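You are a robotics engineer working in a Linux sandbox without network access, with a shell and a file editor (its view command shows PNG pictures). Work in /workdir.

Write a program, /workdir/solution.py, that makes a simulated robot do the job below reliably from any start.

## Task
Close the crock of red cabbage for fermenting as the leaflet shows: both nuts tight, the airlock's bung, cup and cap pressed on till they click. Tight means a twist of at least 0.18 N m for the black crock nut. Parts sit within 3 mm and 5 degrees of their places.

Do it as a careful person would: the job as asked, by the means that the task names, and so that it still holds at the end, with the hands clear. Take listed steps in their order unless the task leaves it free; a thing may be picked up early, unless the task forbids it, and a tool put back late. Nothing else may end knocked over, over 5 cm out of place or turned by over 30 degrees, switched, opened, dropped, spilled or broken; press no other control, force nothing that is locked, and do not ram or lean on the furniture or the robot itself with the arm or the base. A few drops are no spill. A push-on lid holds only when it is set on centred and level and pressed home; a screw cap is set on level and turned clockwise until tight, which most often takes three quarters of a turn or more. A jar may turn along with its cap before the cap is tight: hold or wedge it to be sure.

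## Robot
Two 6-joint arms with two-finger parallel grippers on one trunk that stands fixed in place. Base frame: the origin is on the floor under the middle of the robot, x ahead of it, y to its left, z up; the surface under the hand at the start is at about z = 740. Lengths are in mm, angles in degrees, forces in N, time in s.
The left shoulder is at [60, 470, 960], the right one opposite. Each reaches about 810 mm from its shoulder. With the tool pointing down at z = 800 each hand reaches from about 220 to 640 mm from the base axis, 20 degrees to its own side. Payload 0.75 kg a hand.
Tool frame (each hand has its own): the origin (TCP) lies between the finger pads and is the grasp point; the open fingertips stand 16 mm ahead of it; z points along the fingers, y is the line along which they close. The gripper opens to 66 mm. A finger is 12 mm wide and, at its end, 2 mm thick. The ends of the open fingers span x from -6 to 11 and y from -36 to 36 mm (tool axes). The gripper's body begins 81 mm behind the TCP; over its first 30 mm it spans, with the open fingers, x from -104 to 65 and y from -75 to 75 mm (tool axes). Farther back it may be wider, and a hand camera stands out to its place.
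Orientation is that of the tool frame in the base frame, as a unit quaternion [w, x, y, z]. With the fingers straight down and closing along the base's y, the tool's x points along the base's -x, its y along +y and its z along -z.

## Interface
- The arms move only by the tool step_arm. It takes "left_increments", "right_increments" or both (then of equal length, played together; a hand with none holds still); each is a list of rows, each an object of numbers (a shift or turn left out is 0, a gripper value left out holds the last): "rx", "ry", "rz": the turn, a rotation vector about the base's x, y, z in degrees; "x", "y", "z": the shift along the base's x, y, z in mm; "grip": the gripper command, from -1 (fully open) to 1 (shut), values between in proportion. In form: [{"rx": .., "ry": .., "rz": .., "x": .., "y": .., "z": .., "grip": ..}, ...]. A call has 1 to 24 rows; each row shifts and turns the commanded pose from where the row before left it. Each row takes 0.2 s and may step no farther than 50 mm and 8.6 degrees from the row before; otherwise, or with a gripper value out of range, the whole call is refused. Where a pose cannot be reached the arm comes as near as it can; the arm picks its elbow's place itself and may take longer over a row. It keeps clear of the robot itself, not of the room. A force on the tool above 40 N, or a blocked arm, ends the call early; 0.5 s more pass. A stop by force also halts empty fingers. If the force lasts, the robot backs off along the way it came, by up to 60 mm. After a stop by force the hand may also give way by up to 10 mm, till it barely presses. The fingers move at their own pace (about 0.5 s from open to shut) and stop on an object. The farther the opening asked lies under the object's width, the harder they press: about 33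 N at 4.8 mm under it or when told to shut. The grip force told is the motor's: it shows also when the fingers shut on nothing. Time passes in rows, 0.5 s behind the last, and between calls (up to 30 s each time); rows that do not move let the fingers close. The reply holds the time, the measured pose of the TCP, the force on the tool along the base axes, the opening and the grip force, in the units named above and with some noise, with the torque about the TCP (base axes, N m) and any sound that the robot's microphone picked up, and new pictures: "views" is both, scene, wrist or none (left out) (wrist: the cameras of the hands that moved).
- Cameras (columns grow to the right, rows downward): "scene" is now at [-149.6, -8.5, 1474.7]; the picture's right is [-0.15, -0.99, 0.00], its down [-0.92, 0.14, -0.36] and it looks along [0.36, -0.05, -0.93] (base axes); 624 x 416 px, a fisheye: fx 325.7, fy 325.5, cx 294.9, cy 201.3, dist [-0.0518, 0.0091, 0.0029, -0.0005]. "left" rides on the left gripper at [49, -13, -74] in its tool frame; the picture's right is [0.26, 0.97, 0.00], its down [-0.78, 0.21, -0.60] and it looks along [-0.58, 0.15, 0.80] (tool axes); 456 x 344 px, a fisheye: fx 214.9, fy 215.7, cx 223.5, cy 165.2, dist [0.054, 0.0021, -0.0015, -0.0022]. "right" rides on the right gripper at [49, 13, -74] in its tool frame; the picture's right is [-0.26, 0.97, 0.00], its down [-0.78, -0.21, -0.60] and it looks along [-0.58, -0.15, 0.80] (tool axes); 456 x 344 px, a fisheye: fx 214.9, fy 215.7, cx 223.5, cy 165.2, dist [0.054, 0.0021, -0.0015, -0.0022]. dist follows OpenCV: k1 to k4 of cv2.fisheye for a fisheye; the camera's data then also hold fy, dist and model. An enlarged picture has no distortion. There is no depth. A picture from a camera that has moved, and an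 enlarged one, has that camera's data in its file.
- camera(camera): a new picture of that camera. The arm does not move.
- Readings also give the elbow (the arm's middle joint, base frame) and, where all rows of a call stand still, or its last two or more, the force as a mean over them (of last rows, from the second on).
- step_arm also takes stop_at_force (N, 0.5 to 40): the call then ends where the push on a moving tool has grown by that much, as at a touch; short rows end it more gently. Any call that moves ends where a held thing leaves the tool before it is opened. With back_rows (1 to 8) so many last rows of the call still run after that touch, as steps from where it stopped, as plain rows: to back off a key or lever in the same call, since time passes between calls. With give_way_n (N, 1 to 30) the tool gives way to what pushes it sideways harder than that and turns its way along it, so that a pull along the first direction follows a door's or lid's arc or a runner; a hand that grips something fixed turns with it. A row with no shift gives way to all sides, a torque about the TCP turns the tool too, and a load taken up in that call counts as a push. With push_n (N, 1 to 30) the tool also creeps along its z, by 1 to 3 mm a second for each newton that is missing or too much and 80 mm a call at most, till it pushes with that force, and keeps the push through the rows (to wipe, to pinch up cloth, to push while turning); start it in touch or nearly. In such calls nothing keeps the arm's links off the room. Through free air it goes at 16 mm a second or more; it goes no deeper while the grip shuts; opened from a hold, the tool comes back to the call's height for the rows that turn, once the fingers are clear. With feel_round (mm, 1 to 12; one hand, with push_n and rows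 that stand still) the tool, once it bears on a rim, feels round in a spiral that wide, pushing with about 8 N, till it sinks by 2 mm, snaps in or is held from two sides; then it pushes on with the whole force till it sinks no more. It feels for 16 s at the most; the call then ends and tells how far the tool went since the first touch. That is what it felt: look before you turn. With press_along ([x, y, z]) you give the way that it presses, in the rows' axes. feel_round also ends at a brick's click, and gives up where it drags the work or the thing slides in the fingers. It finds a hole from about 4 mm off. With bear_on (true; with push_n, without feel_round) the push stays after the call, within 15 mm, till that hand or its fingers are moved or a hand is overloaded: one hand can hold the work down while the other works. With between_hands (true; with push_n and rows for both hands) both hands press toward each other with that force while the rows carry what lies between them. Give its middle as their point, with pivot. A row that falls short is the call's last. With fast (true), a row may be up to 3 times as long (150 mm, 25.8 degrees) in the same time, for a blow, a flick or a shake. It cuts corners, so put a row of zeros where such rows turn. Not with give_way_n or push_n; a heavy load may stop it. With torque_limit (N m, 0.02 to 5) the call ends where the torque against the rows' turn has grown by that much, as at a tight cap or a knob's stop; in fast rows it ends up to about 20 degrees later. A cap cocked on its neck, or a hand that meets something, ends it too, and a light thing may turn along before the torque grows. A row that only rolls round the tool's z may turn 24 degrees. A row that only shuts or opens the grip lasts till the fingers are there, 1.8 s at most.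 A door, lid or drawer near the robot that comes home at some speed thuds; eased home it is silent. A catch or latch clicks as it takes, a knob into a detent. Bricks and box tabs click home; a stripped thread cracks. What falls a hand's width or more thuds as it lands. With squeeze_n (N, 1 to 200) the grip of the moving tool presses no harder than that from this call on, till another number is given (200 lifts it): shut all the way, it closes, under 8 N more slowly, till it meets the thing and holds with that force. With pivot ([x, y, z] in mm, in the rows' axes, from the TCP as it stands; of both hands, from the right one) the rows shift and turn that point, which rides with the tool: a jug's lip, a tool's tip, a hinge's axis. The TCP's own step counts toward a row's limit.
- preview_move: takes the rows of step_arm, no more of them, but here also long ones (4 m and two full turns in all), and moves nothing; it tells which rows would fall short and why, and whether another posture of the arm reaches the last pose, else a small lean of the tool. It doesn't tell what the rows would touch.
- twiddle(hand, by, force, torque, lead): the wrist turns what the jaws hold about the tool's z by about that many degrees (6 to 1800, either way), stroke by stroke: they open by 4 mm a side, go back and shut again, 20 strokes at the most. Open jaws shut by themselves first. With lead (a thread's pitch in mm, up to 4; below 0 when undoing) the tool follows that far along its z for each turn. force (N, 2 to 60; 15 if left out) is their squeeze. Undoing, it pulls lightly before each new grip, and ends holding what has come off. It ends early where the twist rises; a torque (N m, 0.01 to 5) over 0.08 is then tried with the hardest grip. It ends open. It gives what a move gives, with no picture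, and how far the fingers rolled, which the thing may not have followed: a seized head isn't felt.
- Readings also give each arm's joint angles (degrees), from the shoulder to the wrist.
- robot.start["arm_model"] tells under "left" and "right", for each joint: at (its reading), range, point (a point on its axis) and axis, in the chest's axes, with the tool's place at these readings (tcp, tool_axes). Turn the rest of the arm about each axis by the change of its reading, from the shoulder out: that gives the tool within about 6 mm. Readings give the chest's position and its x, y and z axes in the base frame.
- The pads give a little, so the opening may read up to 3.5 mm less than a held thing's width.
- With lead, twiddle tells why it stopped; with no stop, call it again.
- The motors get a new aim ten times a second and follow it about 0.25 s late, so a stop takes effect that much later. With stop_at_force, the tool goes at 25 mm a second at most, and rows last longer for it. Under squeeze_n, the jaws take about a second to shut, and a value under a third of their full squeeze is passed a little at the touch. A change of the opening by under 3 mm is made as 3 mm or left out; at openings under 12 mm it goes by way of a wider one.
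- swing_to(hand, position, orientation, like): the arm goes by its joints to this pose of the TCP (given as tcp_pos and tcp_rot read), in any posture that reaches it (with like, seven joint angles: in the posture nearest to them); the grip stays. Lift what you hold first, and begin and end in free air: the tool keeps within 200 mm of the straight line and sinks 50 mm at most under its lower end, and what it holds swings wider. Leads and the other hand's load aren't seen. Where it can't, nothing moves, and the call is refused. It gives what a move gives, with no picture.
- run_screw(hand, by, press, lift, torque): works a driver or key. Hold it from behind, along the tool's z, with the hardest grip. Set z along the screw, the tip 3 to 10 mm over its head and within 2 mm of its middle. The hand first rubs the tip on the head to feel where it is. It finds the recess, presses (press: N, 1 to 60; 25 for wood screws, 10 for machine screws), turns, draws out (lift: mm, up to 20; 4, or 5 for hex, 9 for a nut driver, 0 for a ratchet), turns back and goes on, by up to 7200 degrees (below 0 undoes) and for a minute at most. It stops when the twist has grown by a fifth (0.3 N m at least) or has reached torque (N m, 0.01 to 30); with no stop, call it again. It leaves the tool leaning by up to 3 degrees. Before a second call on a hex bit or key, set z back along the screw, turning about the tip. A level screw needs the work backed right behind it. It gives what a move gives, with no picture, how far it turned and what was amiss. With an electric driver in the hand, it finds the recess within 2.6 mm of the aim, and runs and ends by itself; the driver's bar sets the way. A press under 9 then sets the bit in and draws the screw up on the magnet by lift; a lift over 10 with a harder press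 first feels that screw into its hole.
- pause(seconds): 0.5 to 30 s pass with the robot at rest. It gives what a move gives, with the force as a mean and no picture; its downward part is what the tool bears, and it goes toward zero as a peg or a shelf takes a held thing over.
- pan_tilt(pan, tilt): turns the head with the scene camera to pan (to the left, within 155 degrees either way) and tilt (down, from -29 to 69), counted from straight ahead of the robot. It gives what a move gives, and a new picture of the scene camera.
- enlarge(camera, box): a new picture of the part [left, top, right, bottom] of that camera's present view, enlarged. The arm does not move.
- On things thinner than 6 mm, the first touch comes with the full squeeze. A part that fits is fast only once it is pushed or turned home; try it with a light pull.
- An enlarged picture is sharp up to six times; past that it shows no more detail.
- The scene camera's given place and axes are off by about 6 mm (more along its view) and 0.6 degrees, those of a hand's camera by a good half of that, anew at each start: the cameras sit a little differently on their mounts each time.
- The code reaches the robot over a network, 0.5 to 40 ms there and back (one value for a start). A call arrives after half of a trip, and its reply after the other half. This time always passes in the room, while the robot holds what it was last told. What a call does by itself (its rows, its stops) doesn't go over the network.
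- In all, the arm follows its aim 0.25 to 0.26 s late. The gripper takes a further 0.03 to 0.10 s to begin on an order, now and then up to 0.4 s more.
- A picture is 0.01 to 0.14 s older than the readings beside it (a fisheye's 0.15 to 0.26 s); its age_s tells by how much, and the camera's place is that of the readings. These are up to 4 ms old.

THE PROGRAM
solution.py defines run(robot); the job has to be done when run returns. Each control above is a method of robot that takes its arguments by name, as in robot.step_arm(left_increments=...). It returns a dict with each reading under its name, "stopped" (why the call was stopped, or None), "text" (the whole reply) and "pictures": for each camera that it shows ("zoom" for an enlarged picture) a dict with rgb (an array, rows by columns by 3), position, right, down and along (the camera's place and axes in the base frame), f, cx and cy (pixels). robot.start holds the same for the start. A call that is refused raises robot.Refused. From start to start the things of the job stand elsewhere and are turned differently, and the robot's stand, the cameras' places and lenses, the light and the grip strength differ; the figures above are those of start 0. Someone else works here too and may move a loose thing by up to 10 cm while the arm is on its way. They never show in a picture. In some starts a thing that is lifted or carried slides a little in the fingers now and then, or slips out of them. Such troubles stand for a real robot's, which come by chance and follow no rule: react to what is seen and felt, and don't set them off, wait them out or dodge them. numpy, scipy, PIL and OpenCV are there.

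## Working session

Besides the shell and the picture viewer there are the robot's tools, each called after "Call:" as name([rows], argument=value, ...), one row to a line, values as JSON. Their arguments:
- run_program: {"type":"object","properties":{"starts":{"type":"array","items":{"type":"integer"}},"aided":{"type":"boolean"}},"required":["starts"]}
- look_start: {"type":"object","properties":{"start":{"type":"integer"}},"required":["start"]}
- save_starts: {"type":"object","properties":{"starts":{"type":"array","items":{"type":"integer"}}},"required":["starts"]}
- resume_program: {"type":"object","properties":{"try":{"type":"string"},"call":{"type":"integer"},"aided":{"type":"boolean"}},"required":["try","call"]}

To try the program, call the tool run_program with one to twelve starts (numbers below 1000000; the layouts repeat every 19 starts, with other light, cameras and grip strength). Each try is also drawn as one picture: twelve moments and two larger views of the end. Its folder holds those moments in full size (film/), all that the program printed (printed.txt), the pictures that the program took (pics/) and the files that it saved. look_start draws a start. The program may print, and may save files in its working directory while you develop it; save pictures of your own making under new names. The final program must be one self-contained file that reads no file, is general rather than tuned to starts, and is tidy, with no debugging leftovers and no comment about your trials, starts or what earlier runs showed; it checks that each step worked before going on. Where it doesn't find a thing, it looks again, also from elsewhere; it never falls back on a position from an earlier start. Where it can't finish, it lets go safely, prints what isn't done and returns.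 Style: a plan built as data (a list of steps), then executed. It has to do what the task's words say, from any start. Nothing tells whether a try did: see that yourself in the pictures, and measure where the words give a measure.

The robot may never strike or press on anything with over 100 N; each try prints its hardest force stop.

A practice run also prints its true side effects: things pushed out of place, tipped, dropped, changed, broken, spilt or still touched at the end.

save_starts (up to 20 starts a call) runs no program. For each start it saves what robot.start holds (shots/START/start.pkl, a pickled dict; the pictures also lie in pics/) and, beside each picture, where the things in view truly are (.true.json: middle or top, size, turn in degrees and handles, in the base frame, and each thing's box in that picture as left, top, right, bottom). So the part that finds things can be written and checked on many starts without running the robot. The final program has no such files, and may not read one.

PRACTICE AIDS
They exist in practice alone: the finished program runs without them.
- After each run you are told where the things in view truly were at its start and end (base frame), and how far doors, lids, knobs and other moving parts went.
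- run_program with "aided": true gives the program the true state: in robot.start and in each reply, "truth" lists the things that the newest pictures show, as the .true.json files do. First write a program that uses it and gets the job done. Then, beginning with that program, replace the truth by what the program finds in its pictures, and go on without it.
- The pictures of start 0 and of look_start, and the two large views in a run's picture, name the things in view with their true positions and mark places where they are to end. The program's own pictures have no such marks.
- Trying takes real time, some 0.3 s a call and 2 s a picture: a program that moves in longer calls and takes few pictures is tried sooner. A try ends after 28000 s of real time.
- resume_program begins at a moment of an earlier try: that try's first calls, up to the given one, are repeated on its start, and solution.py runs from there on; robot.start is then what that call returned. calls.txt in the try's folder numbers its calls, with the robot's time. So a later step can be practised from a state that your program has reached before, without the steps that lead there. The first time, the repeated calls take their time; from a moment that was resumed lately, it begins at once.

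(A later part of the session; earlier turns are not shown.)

```bash
cd /workdir && cat parts/e_sight.py parts/f_arm.py
```

```text
# ---------------------------------------------------------------- Looking

GOOD_FIT, SURE_FIT = 0.42, 0.5
ON_TABLE = (4, 4, 0.2, 0.1, 0.1, 3)
PROPPED = (3, 3, 2, 3, 3, 3)
IN_HAND = (1.5, 1.5, 1.5, 3, 3, 3)
COLOUR_SPREAD = np.array([0.35, 0.12, 0.11])


class Sight:
    """Keeps the belief up to date from the three cameras."""

    def __init__(self, robot):
        self.robot, self.belief, self.lenses = robot, Belief(), robot.start['pictures']
        self.hands, self.cameras, self.mounts, self.widths = {}, {}, {}, {}
        for side in SIDES:
            self.hands[side] = hand = HandFrame(self.belief, side, tool_pose(robot.start, side))
            self.mounts[side] = inv(hand.read) @ camera_pose(self.lenses[side])
            self.cameras[side] = Frame(self.belief, self.mounts[side], (2.5, 2.5, 4.5, 0.3, 0.3, 0.3), hand)
            self.widths[side] = robot.start[side + '_gripper_width']
        self.cameras['scene'] = Frame(self.belief, camera_pose(self.lenses['scene']), (4, 4, 8, 0.5, 0.5, 0.5))
        self.things = {name: Thing(self.belief, name, kind) for label, kind in KINDS.items()
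                       for name in (('left nut', 'right nut') if label == 'nut' else (label,))}
        self.table, self.sounds, self.enough = None, [], GOOD_FIT

    def ask(self, control, **arguments):
        """Calls the robot, and takes in the sounds and readings of its reply."""
        try:
            reply = getattr(self.robot, control)(**arguments)
        except self.robot.Refused as refusal:
            raise Trouble('%s is refused: %s' % (control, refusal))
        self.sounds += re.findall('[a-z]+', str(reply.get('heard', '')))
        for side, hand in self.hands.items():
            if side + '_tcp_pos' in reply:
                hand.take_reading(tool_pose(reply, side))
                self.widths[side] = reply[side + '_gripper_width']
        return reply

    def known(self, *but):
        return [thing for thing in self.things.values() if thing.known and thing not in but]

    def picture(self, camera, X, margin=6):
        """An enlarged picture round the points X, or None if they are out of view."""
        lens, X = self.lenses[camera], carry(inv(self.cameras[camera].T), X)
        size = np.array(np.shape(lens['rgb'])[1::-1])
        X = X[X[:, 2] > 0.5 * norm(X, axis=1)]
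        if not len(X):
            return None
        uv = fisheye_pixel(lens, X)
        half = np.maximum(np.ptp(uv, axis=0) / 2 + margin, max(size[0] / 11, 42 * lens['f'] / norm(X.mean(0))))
        middle = (uv.min(0) + uv.max(0)) / 2
        low, high = np.maximum(middle - half, 0), np.minimum(middle + half, size)
        if (high - low).min() < 30:
            return None
        pic = Picture(self.ask('enlarge', camera=camera, box=[int(v) for v in (*low, *high)])['pictures']['zoom'])
        if camera in SIDES:
            self.hands[camera].take_reading(pic.T @ inv(self.mounts[camera]))
        return pic

    def in_the_way(self, camera, thing, whole):
        """The shapes, with their poses in the camera, that lie before or behind the thing, farthest first."""
        back = inv(self.cameras[camera].T)
        bodies = [(other.kind.shape, back @ other.T, other.middle, other.radius)
                  for other in self.known(*thing.stack if whole else [thing])]
        for side, hand in self.hands.items():
            bodies.append((fingers(self.widths[side] - 0.5), back @ hand.T, (0, 0, -35), 90))
            if side != camera:
                bodies.append((HAND_BODY, back @ hand.T, (0, 0, -130), 130))
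                bodies.append(([FOREARM], back @ hand.chain(hand.read)[0][2], (150, 0, 0), 160))
        at = carry(back, thing.centre)

        def width(X, radius):
            return np.degrees(np.arcsin(radius / norm(X))) if norm(X) > radius else 180
        bodies.sort(key=lambda body: -norm(carry(body[1], body[2])))
        return [(shape, where) for shape, where, middle, radius in bodies for X in [carry(where, middle)]
                if angle(X, at) < width(X, radius) + width(at, thing.radius + 15)]

    def blur_of(self, where, size):
        """The covariance of what one picture gets wrong about a shape, however many edge points it has."""
        eye = inv(where)[:3, 3]
        S = np.diag([0.1 ** 2 + (norm(eye) / 3000) ** 2] * 3 + [0.1 ** 2 + (8 / size) ** 2] * 3)
        S[:3, :3] += np.outer(eye, eye) * (0.002 + 0.1 / size) ** 2
        return S

    def observe(self, pic, camera, thing, doubt=None, whole=False):
        """Fits the thing, or its whole stack, in the picture, and believes a good fit. Gives the fit's quality.

        The thing may have moved by `doubt` or by three times that, but only a clearly better fit proves it.
        """
        if pic is None:
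            return 0.
        where, H = thing.seen_from(self.cameras[camera])
        S = H @ self.belief.P @ H.T + self.blur_of(where, thing.radius)
        shape, others = thing.shape(whole), self.in_the_way(camera, thing, whole)
        fit, moved = fit_shape(pic, shape, where, S, others), np.zeros(6)
        for times, needless in ((1, 0.8), (3, 0.55)):
            if doubt and fit.outline and fit.quality < needless:
                wider = fit_shape(pic, shape, where, S + times ** 2 * thing.doubt(doubt), others)
                if wider.quality > max(1.2 * fit.quality + 0.04, SURE_FIT):
                    fit, moved = wider, np.multiply(doubt, times)
        self.last_fit, self.last_S = fit, S #DEV
        if fit.quality > GOOD_FIT:
            thing.loosen(moved)
            self.belief.correct(H, S + thing.doubt(moved), fit.nudge, fit.info)
        return fit.quality

    def look(self, camera, thing, doubt=None, whole=False):
        """Takes a picture of the thing and observes it there."""
        return self.observe(self.picture(camera, carry(thing.T, thing.cloud[::5])), camera, thing, doubt, whole)

    def insist(self, thing, quality):
        if quality < self.enough:
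            raise Trouble('the %s is not where it was' % thing.name)

    def expect(self, camera, thing):
        self.insist(thing, self.look(camera, thing, PROPPED if thing.kind.props else ON_TABLE))

    def see_fingers(self, side):
        """Learns from the fingertips how the hand's camera sits on its mount."""
        camera, width = self.cameras[side], self.widths[side]
        tips = carry(self.hands[side].T, list(product((-12, 18), (-width / 2 - 14, width / 2 + 14), (-8, 16))))
        pic, where = self.picture(side, tips), inv(camera.local)
        H = np.zeros((6, len(self.belief.P)))
        H[:, camera.index] = -passed_on(where)
        S = H @ self.belief.P @ H.T + np.diag([0.15] * 6) ** 2
        fit = fit_shape(pic, fingers(width), where, S)
        if fit.quality > GOOD_FIT:
            self.belief.correct(H, S, fit.nudge, fit.info)
        return fit.quality > GOOD_FIT

    def overview(self):
        """A picture of all that the arms reach, and its colours against the table's. It also finds the table."""
        pic = self.picture('scene', list(product((230, 800), (-560, 560), (TABLE,))))
        rgb = cv2.GaussianBlur(pic.rgb, (0, 0), 1)
        green = cv2.morphologyEx(np.uint8(rgb[..., 1] > 1.04 * rgb[..., ::2].max(-1) + 2), cv2.MORPH_OPEN,
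                                 np.ones((5, 5)))
        count, labels, stats, _ = cv2.connectedComponentsWithStats(green)
        if count < 2:
            raise Trouble('the table is not in view')
        top = labels == 1 + stats[1:, cv2.CC_STAT_AREA].argmax()
        if self.table is None:
            corners = self.on_plane(pic, cv2.convexHull(np.argwhere(top)[:, ::-1].astype(np.int32))[:, 0], TABLE)
            self.table = cv2.boxPoints(cv2.minAreaRect(corners[:, :2].astype(np.float32)))
        log = np.log(rgb + 12)
        log -= np.median(log[top], 0)
        return pic, np.stack([log.mean(-1), log[..., 0] - log[..., 1], log[..., 2] - log[..., 1]], -1)

    def on_plane(self, pic, uv, z):
        T = self.cameras['scene'].T
        rays = np.c_[(uv - pic.c) / pic.f, np.ones(len(uv))] @ T[:3, :3].T
        return T[:3, 3] + rays * (z - T[2, 3]) / rays[:, 2:]

    def inside_table(self, xy):
        """How far a point lies inside the table's edge."""
        return cv2.pointPolygonTest(self.table, (float(xy[0]), float(xy[1])), True)

    def spots(self, pic, colours, thing):
        """Up to three places where the overview shows a patch of the thing's colour and size."""
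        colour, inner, outer, height = thing.mark
        cell = max(2.5, outer / 16)
        grid = np.stack(np.meshgrid(np.arange(150, 950, cell), np.arange(-750, 750, cell), [TABLE + height]), -1)[:, :, 0]
        alike = np.exp(-0.5 * (((colours - colour) / COLOUR_SPREAD) ** 2).sum(-1)).astype(np.float32)
        camera = self.cameras['scene'].T
        plan = sample(alike, pic.pixel(carry(inv(camera), grid)))
        half = int((1.6 * outer + 4) / cell)
        r = np.hypot(*np.mgrid[-half:half + 1, -half:half + 1]) * cell
        patch = (r >= inner) & (r <= outer)
        round_it = ((r > 1.2 * outer + 2) & (r < 1.6 * outer + 4)) | (r < inner - 18)
        score = cv2.filter2D(plan, -1, patch / patch.sum() - 0.8 * round_it / round_it.sum())
        peaks = (score == cv2.dilate(score, np.ones((half, half)))) & (score > 0.1)
        twins = [other for other in self.known(*thing.stack) if norm((np.array(other.kind.mark[0]) - colour) / COLOUR_SPREAD) < 2]
        found = []
        for value, X in sorted(zip(score[peaks], grid[peaks]), key=lambda peak: -peak[0]):
            behind = self.on_plane(pic, pic.pixel(carry(inv(camera), [X])), TABLE + 1)
            taken = any(body.hides(carry(inv(other.T), behind), carry(inv(other.T), camera[:3, 3]))[0]
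                        for other in twins for body in other.kind.shape if body.drawn)
            if self.inside_table(X) > -20 and not taken and not any(norm(other.centre - X) < 16 for other in twins):
                found.append((value, X))
        return [(value, X) for value, X in found[:3] if value > 0.55 * found[0][0]]

    def find(self, thing, pic, colours):
        """Looks for the thing all over the table, in every way that it may lie."""
        kind, camera, tried = thing.kind, self.cameras['scene'], []
        thing.known = False
        spots = self.spots(pic, colours, thing)
        if thing.name == 'holder' and self.things['cup'].known:
            spots.append((0.1, np.r_[self.things['cup'].centre[:2], TABLE + 14]))
        for value, X in spots:
            zoom = self.picture('scene', np.r_[circle(8), [[0, 0, 0.7], [0, 0, -0.7]]] * (thing.radius + 12) + X)
            for tilt in kind.rests + kind.props if zoom else ():
                lying, propped = 0 < tilt < 180, tilt in kind.props
                for yaw in range(0, 360 if lying else kind.period or 1, 30 if kind.period != 360 else 90):
                    T = shift(z=3 * propped) @ thing.resting(X, tilt, yaw)
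                    sigma = np.r_[[4 + thing.radius / 10] * 2, [2.5 if propped else 0.2] * 3,
                                  14 if lying or kind.period else 0.1]
                    thing.put(T, sigma)
                    where, H = thing.seen_from(camera)
                    S = H @ self.belief.P @ H.T + self.blur_of(where, thing.radius)
                    fit = fit_shape(zoom, thing.shape(True), where, S, self.in_the_way('scene', thing, True))
                    tried.append((fit.quality + 0.3 * value - 0.03 * (lying + lying * propped), T, sigma, H, S, fit))
        if tried:
            _, T, sigma, H, S, fit = max(tried, key=lambda entry: entry[0])
            if fit.quality > GOOD_FIT:
                thing.put(T, sigma)
                self.belief.correct(H, S, fit.nudge, fit.info)
                thing.known = True
        return thing.known


def tool_pose(reply, side):
    return pose(Rotation.from_quat(np.roll(reply[side + '_tcp_rot'], -1)).as_matrix(), reply[side + '_tcp_pos'])


# ---------------------------------------------------------------- Keeping clear

class Hand:
    """The hand's bulk at an opening, with what it holds. All but the fingertips keep a wider berth."""

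    def __init__(self, width, held=None):
        self.blocks = fingers(width) + HAND_BODY
        berth = [0, 2, 6] * 2 + [8] * len(HAND_BODY)
        if held is not None:
            low, high = held.cloud.min(0), held.cloud.max(0)
            self.blocks.append(Block(carry(held.local, list(product(*zip(low, high))))))
            berth.append(0)
        self.planes = np.concatenate([block.planes - [0, 0, 0, gap] for block, gap in zip(self.blocks, berth)])
        self.firsts = np.cumsum([0] + [len(block.planes) for block in self.blocks[:-1]])
        self.corners = np.concatenate([block.v for block in self.blocks])
        self.berth = np.repeat(berth, 8)

    def room(self, T, cloud):
        """The least gap to the table, the robot's deck and the points of the cloud."""
        corners = carry(T, self.corners)
        gap = (np.minimum(corners[:, 2] - TABLE, ROBOT_DECK.distance(corners) - 6) - self.berth).min()
        X = carry(inv(T), cloud[((cloud > corners.min(0) - 40) & (cloud < corners.max(0) + 40)).all(1)])
        if len(X):
            gap = min(gap, np.maximum.reduceat(self.planes[:, :3] @ X.T + self.planes[:, 3:], self.firsts).min())
        return gap


def cloud_of(things):
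    return np.concatenate([carry(thing.T, thing.cloud) for thing in things] + [np.zeros((0, 3))])


# ---------------------------------------------------------------- Moving an arm

class Arm:
    """Moves one hand to true poses. The aim (the command, as joint angles) allows for droop and friction."""
    FRICTION = np.array([0.12, 1.05, 0.3, 0.12, 0.12, 0.12])
    SCATTER = np.array([0.04, 0.3, 0.5, 0.15, 0.3, 0.15])
    SOFTNESS = np.array([0.45, 0.34, 0.16, 1.6, 0.9, 4])
    REACH = 585

    def __init__(self, sight, side):
        self.sight, self.side, self.frame, self.reply = sight, side, sight.hands[side], sight.robot.start
        self.robot = sight.robot #DEV
        self.aim, self.droop, self.held = self.q, np.array([0, 0.5, 0.2, 0, 0, 0]), None
        self.home = shift(270, 490 * SIDES[side], 1070) @ pointing(0, 10)

    @property
    def q(self):
        return joints(self.side, self.frame.read)

    @property
    def T(self):
        return self.frame.T

    @property
    def foot(self):
        return (self.held or self).T

    @property
    def width(self):
        return self.sight.widths[self.side]

    def joints_for(self, T):
        return joints(self.side, self.frame.reading_for(T))

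    @property
    def parked(self):
        return norm(difference(self.T, self.home)[:3]) < 40

    @property
    def push(self):
        return self.reply[self.side + '_force'][2]

    def send(self, rows, **options):
        for first in range(0, len(rows), 24):
            self.reply = self.sight.ask('step_arm', **{self.side + '_increments': rows[first:first + 24]}, **options)
            if self.reply['stopped']:
                break
        return self.reply['stopped']

    def aim_at(self, aims, stride=40, rest=1, **options):
        """Leads the command through these joint angles."""
        poses, rows = [forward(self.side, aim) for aim in [self.aim, *aims]], []
        for A, B in zip(poses, poses[1:]):
            d = difference(A, B)
            count = int(max(norm(d[:3]) / stride, norm(d[3:]) / 8)) + 1
            rows += [dict(zip(('x', 'y', 'z', 'rx', 'ry', 'rz'), map(float, d / count)))] * count
        stopped = self.send(rows + [{'x': 0}] * rest, **options)
        self.aim = aims[-1]
        if stopped:
            self.aim = self.q
            raise Trouble('the %s arm was stopped: %s' % (self.side, stopped))

    def follow(self, path, rest=1):
        """Runs through these joint angles in free air."""
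        aims, last = [], self.q
        lead = np.clip(self.aim + self.droop - last, -self.FRICTION, self.FRICTION)
        for q in path:
            moves = np.abs(q - last) > self.SCATTER
            lead = np.where(moves, self.FRICTION * np.sign(q - last), lead)
            aims += [q + lead] if aims else [last + lead, q + lead]
            last = np.where(moves, q, last)
        self.aim_at(list(aims - self.droop), rest=rest)
        lead = self.aim + self.droop - self.q
        self.droop -= lead - np.clip(lead, -self.FRICTION, self.FRICTION)

    def anchor(self):
        """Makes sure that the robot's command is the aim: an error in it would swing round with every roll."""
        T = forward(self.side, self.aim)
        self.sight.ask('swing_to', hand=self.side, position=T[:3, 3].tolist(),
                       orientation=np.roll(Rotation.from_matrix(T[:3, :3]).as_quat(), 1).tolist(),
                       like=list(self.reply[self.side + '_joint angles']))

    def miss(self, T):
        """The shift and turn from the hand's pose to T, at the foot of what it holds."""
        foot = np.eye(4) if self.held is None else self.held.local
        return difference(self.T @ foot, T @ foot)

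    def aside(self, T):
        return norm(self.miss(T)[[0, 1, 5]])

    def askew(self, T):
        return norm(self.miss(T)[3:5])

    def mend(self, T, height=False):
        """Joint steps that bring the hand over T, or to its height too. The shoulder rests, as it would stick."""
        J = rates(self.frame.chain(self.frame.read)[0], self.foot[:3, 3])
        weighed = J.T * [1, 1, 0.5 * height, 0.5, 0.5, 2]
        sloth = np.diag([0.1, 1e4, 0.1 if height else 1e4, 0.1, 0.1, 0.1])
        return np.linalg.solve(weighed @ J + sloth, weighed @ self.miss(T))

    def steer(self, T, down=0., gain=0.6, rest=0):
        """Leads the command so far down, and by a share of what the hand lies aside of T."""
        self.aim_at([self.aim + gain * self.mend(T) + self.joints_for(shift(z=-down) @ self.T) - self.q], rest=rest)
        if VERBOSE > 1: print('  steer', self.robot.n, -self.miss(T), self.q[1:3], self.reply[self.side + '_force']) #DEV

    def line_up(self, T, tolerance):
        for _ in range(7):
            if self.aside(T) < tolerance:
                break
            self.steer(T)

    def lower(self, T, pace=3., force=7.):
        """Goes straight down to T; tells whether it bears on something before."""
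        heights, pushes = [-self.miss(T)[2]], []
        for _ in range(int(max(heights[0], 0) / pace) + 12):
            if heights[-1] < 1:
                break
            self.steer(T, np.clip(0.7 * heights[-1], 1, pace))
            heights.append(-self.miss(T)[2])
            pushes.append(self.push)
            if len(pushes) > 2 and np.mean(pushes[-2:]) > force and heights[-3] - heights[-1] < 0.6 * pace:
                return True
        return False

    def relax(self):
        self.aim_at([self.q - self.droop])

    def press(self, T, done):
        """Pushes straight down ever harder, keeping over T, until a little after it is done or the push is firm."""
        pushes, more = [0, 0], 3
        while more and len(pushes) < 36 and np.mean(pushes[-2:]) < 32:
            more -= done()
            J = rates(self.frame.chain(self.frame.read)[0], self.foot[:3, 3])
            try:
                self.aim_at([self.aim - 2 * self.SOFTNESS * np.degrees(J[2]) / 1000 + 0.7 * self.mend(T)], rest=0)
            except Trouble:
                break
            pushes.append(self.push)
            print('  press', self.robot.n, -self.miss(T), self.reply[self.side + '_force'], self.width) #DEV
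        self.relax()

    def line(self, A, B, pace):
        d = difference(A, B)
        count = int(max(norm(d[:3]) / pace, norm(d[3:]) / 5)) + 1
        return [self.joints_for(between(A, B, (k + 1) / count)) for k in range(count)]

    def move(self, T, tolerance=3, pace=12):
        """Goes straight to T, and corrects until it is there."""
        for _ in range(6):
            self.follow(self.line(self.T, T, pace))
            miss = difference(self.T, T)
            if norm(miss[:3] * [1, 1, 0.6]) < tolerance and norm(miss[3:]) < tolerance:
                break
        return miss

    def sink(self, T):
        """Comes down to T in one go, which leaves the joints' slack taken up for going on down."""
        self.follow(self.line(self.T, T, 6))

    def rise(self, height, tolerance=8):
        self.move(self.within_reach(shift(z=height) @ self.T), tolerance, 8)

    def within_reach(self, T):
        wrist = T[:3, 3] - 200 * T[:3, 2] - shoulder(self.side)
        excess = max(0, norm(wrist[:2]) - np.sqrt(max(self.REACH ** 2 - wrist[2] ** 2, 0)))
        return shift(*-excess * unit(wrist[:2])) @ T

    def ascent(self, T, height, room):
        """The corners of a way up from T to the height. It first steps out from under what would be in the way."""
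        def corners(aside):
            out = self.within_reach(shift(*aside) @ T)
            return [T, out, self.within_reach(shift(z=max(0, height - T[2, 3])) @ out)]

        def least_room(way):
            return min(room(between(A, B, share)) for A, B in zip(way, way[1:])
                       for share in np.linspace(1, 0, int(norm(difference(A, B)[:3]) / 15) + 1, endpoint=False))
        need, best = min(12, room(T)) - 2, None
        for aside in [(0, 0)] + [far * way[:2] for far in (25, 50, 90) for way in np.roll(circle(8), 4, 0)]:
            gap = least_room(corners(aside))
            best = max(best or (gap, 0, 0), (gap, *aside))
            if gap > need:
                break
        return corners(best[1:])

    def travel(self, T, tolerance=6):
        """Goes up, across and down to T, as low as is clear of all things."""
        self.anchor()
        room = partial(Hand(self.width, self.held).room, cloud=cloud_of(self.sight.known(self.held)))
        need = np.clip(min(room(self.T), room(T)) + 4, 12, 25)
        for height in range(760, 1200, 30):
            up, down = self.ascent(self.T, height, room), self.ascent(T, height, room)[::-1]
            qa, qb = self.joints_for(up[-1]), self.joints_for(down[0])
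            count = int(max(np.abs(qb - qa).max() / 4, norm(difference(up[-1], down[0])[:3]) / 22)) + 1
            across = qa + (qb - qa) * (0.5 - 0.5 * np.cos(np.linspace(0, np.pi, count + 1)[1:, None]))
            if all(room(self.frame.true(forward(self.side, q))) > need for q in across):
                break
        rising, falling = [[q for A, B in zip(way, way[1:]) for q in self.line(A, B, 15)] for way in (up, down)]
        self.follow(rising + list(across) + falling, rest=2)
        miss = difference(self.T, T)
        if norm(miss[:3]) > tolerance:
            miss = self.move(T, tolerance)
        if norm(miss[:3]) > 20:
            raise Trouble('the %s hand falls short by %.0f mm' % (self.side, norm(miss[:3])))

    def grips(self, thing):
        return -2 < thing.kind.grip.width - self.width < thing.kind.grip.give

    @property
    def squashes(self):
        """Whether the held thing is pressed out of the shape by which it is known."""
        return self.width < self.held.kind.grip.width - 3.5 and not self.held.kind.grip.offset

    def hold(self, thing):
        self.held, self.frame.load = thing, thing.kind.mass if thing else 0
        self.frame.absorb(0)
        if thing:
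            thing.attach(self.frame)

    def open(self, width):
        self.send([{'grip': float(np.clip(1 - width / 33, -1, 1))}, {'x': 0}])

    def release(self):
        """Opens as wide as there is room for."""
        cloud, widths = cloud_of(self.sight.known(self.held)), np.minimum(self.width + np.array([30, 22, 16, 12]), OPEN)
        self.open(next((width for width in widths if Hand(width).room(self.T, cloud) > 2), self.width + 9))
        self.hold(None)

    def shut(self, squeeze=200):
        self.send([{'grip': 1}] + [{'x': 0}] * 3, squeeze_n=squeeze)

    def park(self):
        if not self.parked:
            self.travel(self.home, 20)
```

```bash
cd /workdir && cat parts/g_choose.py parts/g_wind.py
```

```text
# ---------------------------------------------------------------- Choosing arm and grasp

LEANS = np.arange(-75, 76, 7.5)
YAWS = np.arange(0, 360, 15)
OPEN = 66
Way = namedtuple('Way', 'cost side grasp goal')


def grasps(grip):
    """The hand's poses on a thing, by hold, lean and yaw."""
    pad = shift(-2.8, 0, grip.depth - 16)
    holds = [[shift(0, side * grip.offset, height) @ pointing(0, lean) @ pad for lean in LEANS]
             for height in grip.heights for side in ((1, -1) if grip.offset else (0,))]
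    return np.array([turn('z', yaw) for yaw in YAWS]) @ np.array(holds)[:, :, None]


def posture_costs(side, poses, lift):
    """How awkward it is to come down on each of these poses from `lift` above. A stretched arm is unsteady."""
    flat = poses.reshape(-1, 4, 4)
    low, high = joints(side, flat), joints(side, shift(z=lift) @ flat)
    costs = strain(low) + 0.5 * strain(high) + (low[:, 3] / 120) ** 2 + (low[:, 5] / 200) ** 2
    costs += (np.maximum(70 - low[:, 2], 0) / 17) ** 2
    return costs.reshape(poses.shape[:-2])


def room_costs(poses, costs, hand, cloud):
    """Adds how tight it is for the hand at each pose."""
    costs = costs.copy()
    for k in map(tuple, np.argwhere(np.isfinite(costs))):
        gap = hand.room(poses[k], cloud)
        if gap > 0.3:
            gap = min(gap, hand.room(shift(z=35) @ poses[k], cloud))
        costs[k] += 4 / (gap + 0.5) if gap > 0.3 else np.inf
    return costs


def opening(grip):
    return min(OPEN, grip.width + 14)


class Chooser:
    """Finds the hand and grasp that take a thing to its goal, if need be by way of a stop on the table."""

    def __init__(self, sight, thing, goal, lift):
        self.sight, self.thing, self.goal, self.grip = sight, thing, goal, thing.kind.grip
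        self.grasps, self.cloud = grasps(self.grip), cloud_of(sight.known(thing))
        self.level = np.eye(4) if thing.kind.period else turn('z', heading(thing.T[2, :2]))
        self.picks = self.costs(thing.T @ self.level, 50, opening(self.grip))
        self.puts = self.costs(goal, lift, self.grip.width + 7)
        for costs in self.puts.values():
            costs += (LEANS[:, None] / 40) ** 2

    def costs(self, T, lift, width=None):
        """For each hand, what each grasp costs on the thing at T. Without a width, room is not minded."""
        poses, found = T @ self.grasps, {}
        for side in SIDES:
            costs = posture_costs(side, poses, lift) + 6 * poses[..., 2, 1] ** 2
            if width:
                cloud = np.r_[self.cloud, carry(T, self.thing.cloud)]
                costs = room_costs(poses, costs, Hand(width), cloud)
            found[side] = costs
        return found

    def hop(self, picks, puts, goal):
        """The best way from a pick to a put with one hold."""
        ways = []
        for side in SIDES:
            put = puts[side]
            if self.thing.kind.period:
                total = picks[side] + np.minimum(put, np.roll(put, len(YAWS) // 2, -1))
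            else:
                total = picks[side] + put.min(-1, keepdims=True)
            best = np.unravel_index(total.argmin(), total.shape)
            ways.append(Way(total[best], side, self.level @ self.grasps[best], goal))
        return min(ways, key=lambda way: way.cost)

    def stops(self):
        """Free places on the table, with each way that the thing may be turned there."""
        thing, lying = self.thing, self.thing.tilt > 45
        yaws = range(0, 360, 45) if lying else range(0, thing.kind.period or 1, 30)
        reach = norm((thing.cloud - thing.middle)[:, :3 if lying else 2], axis=1).max()
        for xy in product(range(320, 680, 50), range(-325, 326, 50)):
            if self.sight.inside_table(xy) > 0.7 * reach + 20 and norm(self.cloud[:, :2] - xy, axis=1).min() > reach + 18:
                yield from (thing.resting(xy, thing.lying if lying else 0, yaw) for yaw in yaws)

    def by_stop(self, T, width=None):
        there = self.costs(T, 50, width)
        first = self.hop(self.picks, there, T)
        return first._replace(cost=first.cost + self.hop(there, self.puts, self.goal).cost)

    def best(self):
        way = self.hop(self.picks, self.puts, self.goal)
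        if way.cost > 6.5:
            likely = sorted(map(self.by_stop, self.stops()), key=lambda stop: stop.cost)[:24:3]
            way = min([way] + [self.by_stop(stop.goal, opening(self.grip)) for stop in likely], key=lambda w: w.cost)
        if not np.isfinite(way.cost):
            raise Trouble('no grasp reaches the ' + self.thing.name)
        return way


# ---------------------------------------------------------------- Turning a nut

class Winder:
    """Turns a nut clockwise in strokes about its stud. The shoulder rests, as it would stick where it turns back."""
    GAP, PITCH, SNUG = 42, 1.0, 0.22
    SHARES = np.linspace(0, 1, 13)

    def __init__(self, sight, arms, nut, seat):
        self.sight, self.nut, self.seat = sight, nut, seat
        self.home, self.bias, self.share, self.excess = self.place, np.zeros(6), 0, 0
        hand, cloud = Hand(self.GAP), cloud_of(sight.known(nut))
        for self.lean, self.arm in product(range(0, 55, 3), arms):
            self.half = min(75, np.degrees(np.arccos(1 - 14 / max(14, 200 * np.sin(np.radians(self.lean))))))
            middle = self.arm.joints_for(self.hand_at(self.home, 0.7 * self.half, self.lean))
            if middle[2] > 52:
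                self.plan(middle[1])
                if np.isfinite(strain(self.path)).all() and min(hand.room(T, cloud) for T in self.poses) > 0:
                    return
        raise Trouble('no hand can turn the ' + nut.name)

    @property
    def place(self):
        return np.r_[self.nut.centre[:2], (self.nut.parent.T @ self.seat)[2, 3] + 14]

    @property
    def gap(self):
        """How far the nut stands over its seat."""
        return self.nut.local[2, 3] - self.seat[2, 3]

    def hand_at(self, place, yaw, lean):
        azimuth = heading(self.home - shoulder(self.arm.side))
        return shift(*place) @ pointing(azimuth + yaw, lean) @ shift(-2.8, 0, -10.5)

    def plan(self, level):
        """Lays out a stroke with the shoulder at this angle. It draws the nut a little toward where it first was."""
        pull, self.poses = np.clip(0.5 * (self.home - self.place), -1.2, 1.2), []
        for share in self.SHARES:
            at, yaw, lean = self.place + share * pull, self.half * (1 - 2 * share), self.lean
            for _ in range(3):
                a, b = [self.arm.joints_for(self.hand_at(at, yaw, lean + more))[1] for more in (0, 1)]
                lean -= np.clip((a - level) / (b - a), -6, 6)
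            self.poses.append(self.hand_at(at, yaw, lean))
        self.path = np.array([self.arm.joints_for(T) for T in self.poses])

    def aims(self, start, end):
        """The commands from one share of the stroke to another."""
        way = np.clip(np.gradient(self.path, axis=0) / 0.15, -1, 1) * (1 if end > start else -1)
        aims = self.path + way * Arm.FRICTION + self.bias
        aims[:, 1] = self.arm.aim[1]
        return list(interp1d(self.SHARES, aims, axis=0)(np.linspace(start, end, int(11.9 * abs(end - start)) + 2)))

    def look(self):
        sight, side = self.sight, self.arm.side
        pic = sight.picture(side, carry(self.nut.T, self.nut.cloud), 45)
        sight.observe(pic, side, self.nut.root, ON_TABLE, True)
        sight.insist(self.nut, sight.observe(pic, side, self.nut, IN_HAND))

    def approach(self):
        arm = self.arm
        arm.open(self.GAP)
        arm.travel(arm.within_reach(shift(z=40) @ self.poses[0]))
        self.look()
        self.plan(self.path[0, 1])
        arm.move(arm.within_reach(shift(z=35) @ self.poses[0]), 4)
        arm.sink(shift(z=14) @ self.poses[0])
        arm.line_up(self.poses[0], 1.5)
        arm.lower(self.poses[0], 5)
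        arm.aim_at([arm.aim - [0, 0.6, 0, 0, 0, 0]])

    def grip(self, squeeze):
        """Swings back, and grips the nut where it is now seen."""
        arm = self.arm
        if self.share:
            arm.aim_at(self.aims(self.share, 0), rest=0)
        self.look()
        self.plan(arm.q[1])
        for _ in range(5):
            if norm(arm.miss(self.poses[0])[:3] * [1, 1, 0.4]) < 1:
                break
            arm.aim_at([arm.aim + 0.6 * arm.mend(self.poses[0], True)], rest=0)
        self.bias += arm.aim - self.aims(0, 0)[0]
        arm.shut(squeeze)

    def stroke(self, squeeze, pace, enough):
        """Turns in steps of `pace` degrees. Tells whether the twists beyond a snug one have summed up to enough."""
        arm, shares = self.arm, np.linspace(0, 1, int(2 * self.half / pace) + 2)
        self.grip(squeeze)
        twists = []
        for start, self.share in zip(shares, shares[1:]):
            arm.aim_at(self.aims(start, self.share)[int(start > 0):], rest=0)
            self.twist = arm.reply[arm.side + '_ft_torque'][2]
            twists.append(self.twist)
            self.excess = max(0, self.excess + self.twist - self.SNUG)
            if self.excess > enough:
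                break
        print('  stroke', self.sight.robot.n, 'gap %.1f' % self.gap, 'drift', (self.place - self.home)[:2].round(1), twists, arm.width) #DEV
        arm.open(self.GAP)
        self.nut.absorb(np.r_[0, 0, -self.PITCH * self.share * self.half / 180, 0, 0, 0])
        self.nut.loosen((0, 0, 0.2, 0, 0, 0))
        self.nut.parent.loosen((1.5, 1.5, 0, 0, 0, 1))
        return self.excess > enough

    def run_down(self):
        if not any(self.gap < 0.9 or self.stroke(20, 40, 0.08) for _ in range(int(2000 / self.half))):
            raise Trouble('the %s does not go down its stud' % self.nut.name)

    def tighten(self):
        if not any(self.stroke(200, 8, 0.33) for _ in range(int(500 / self.half))) or self.gap > 1.8:
            raise Trouble('the %s does not get tight' % self.nut.name)
```

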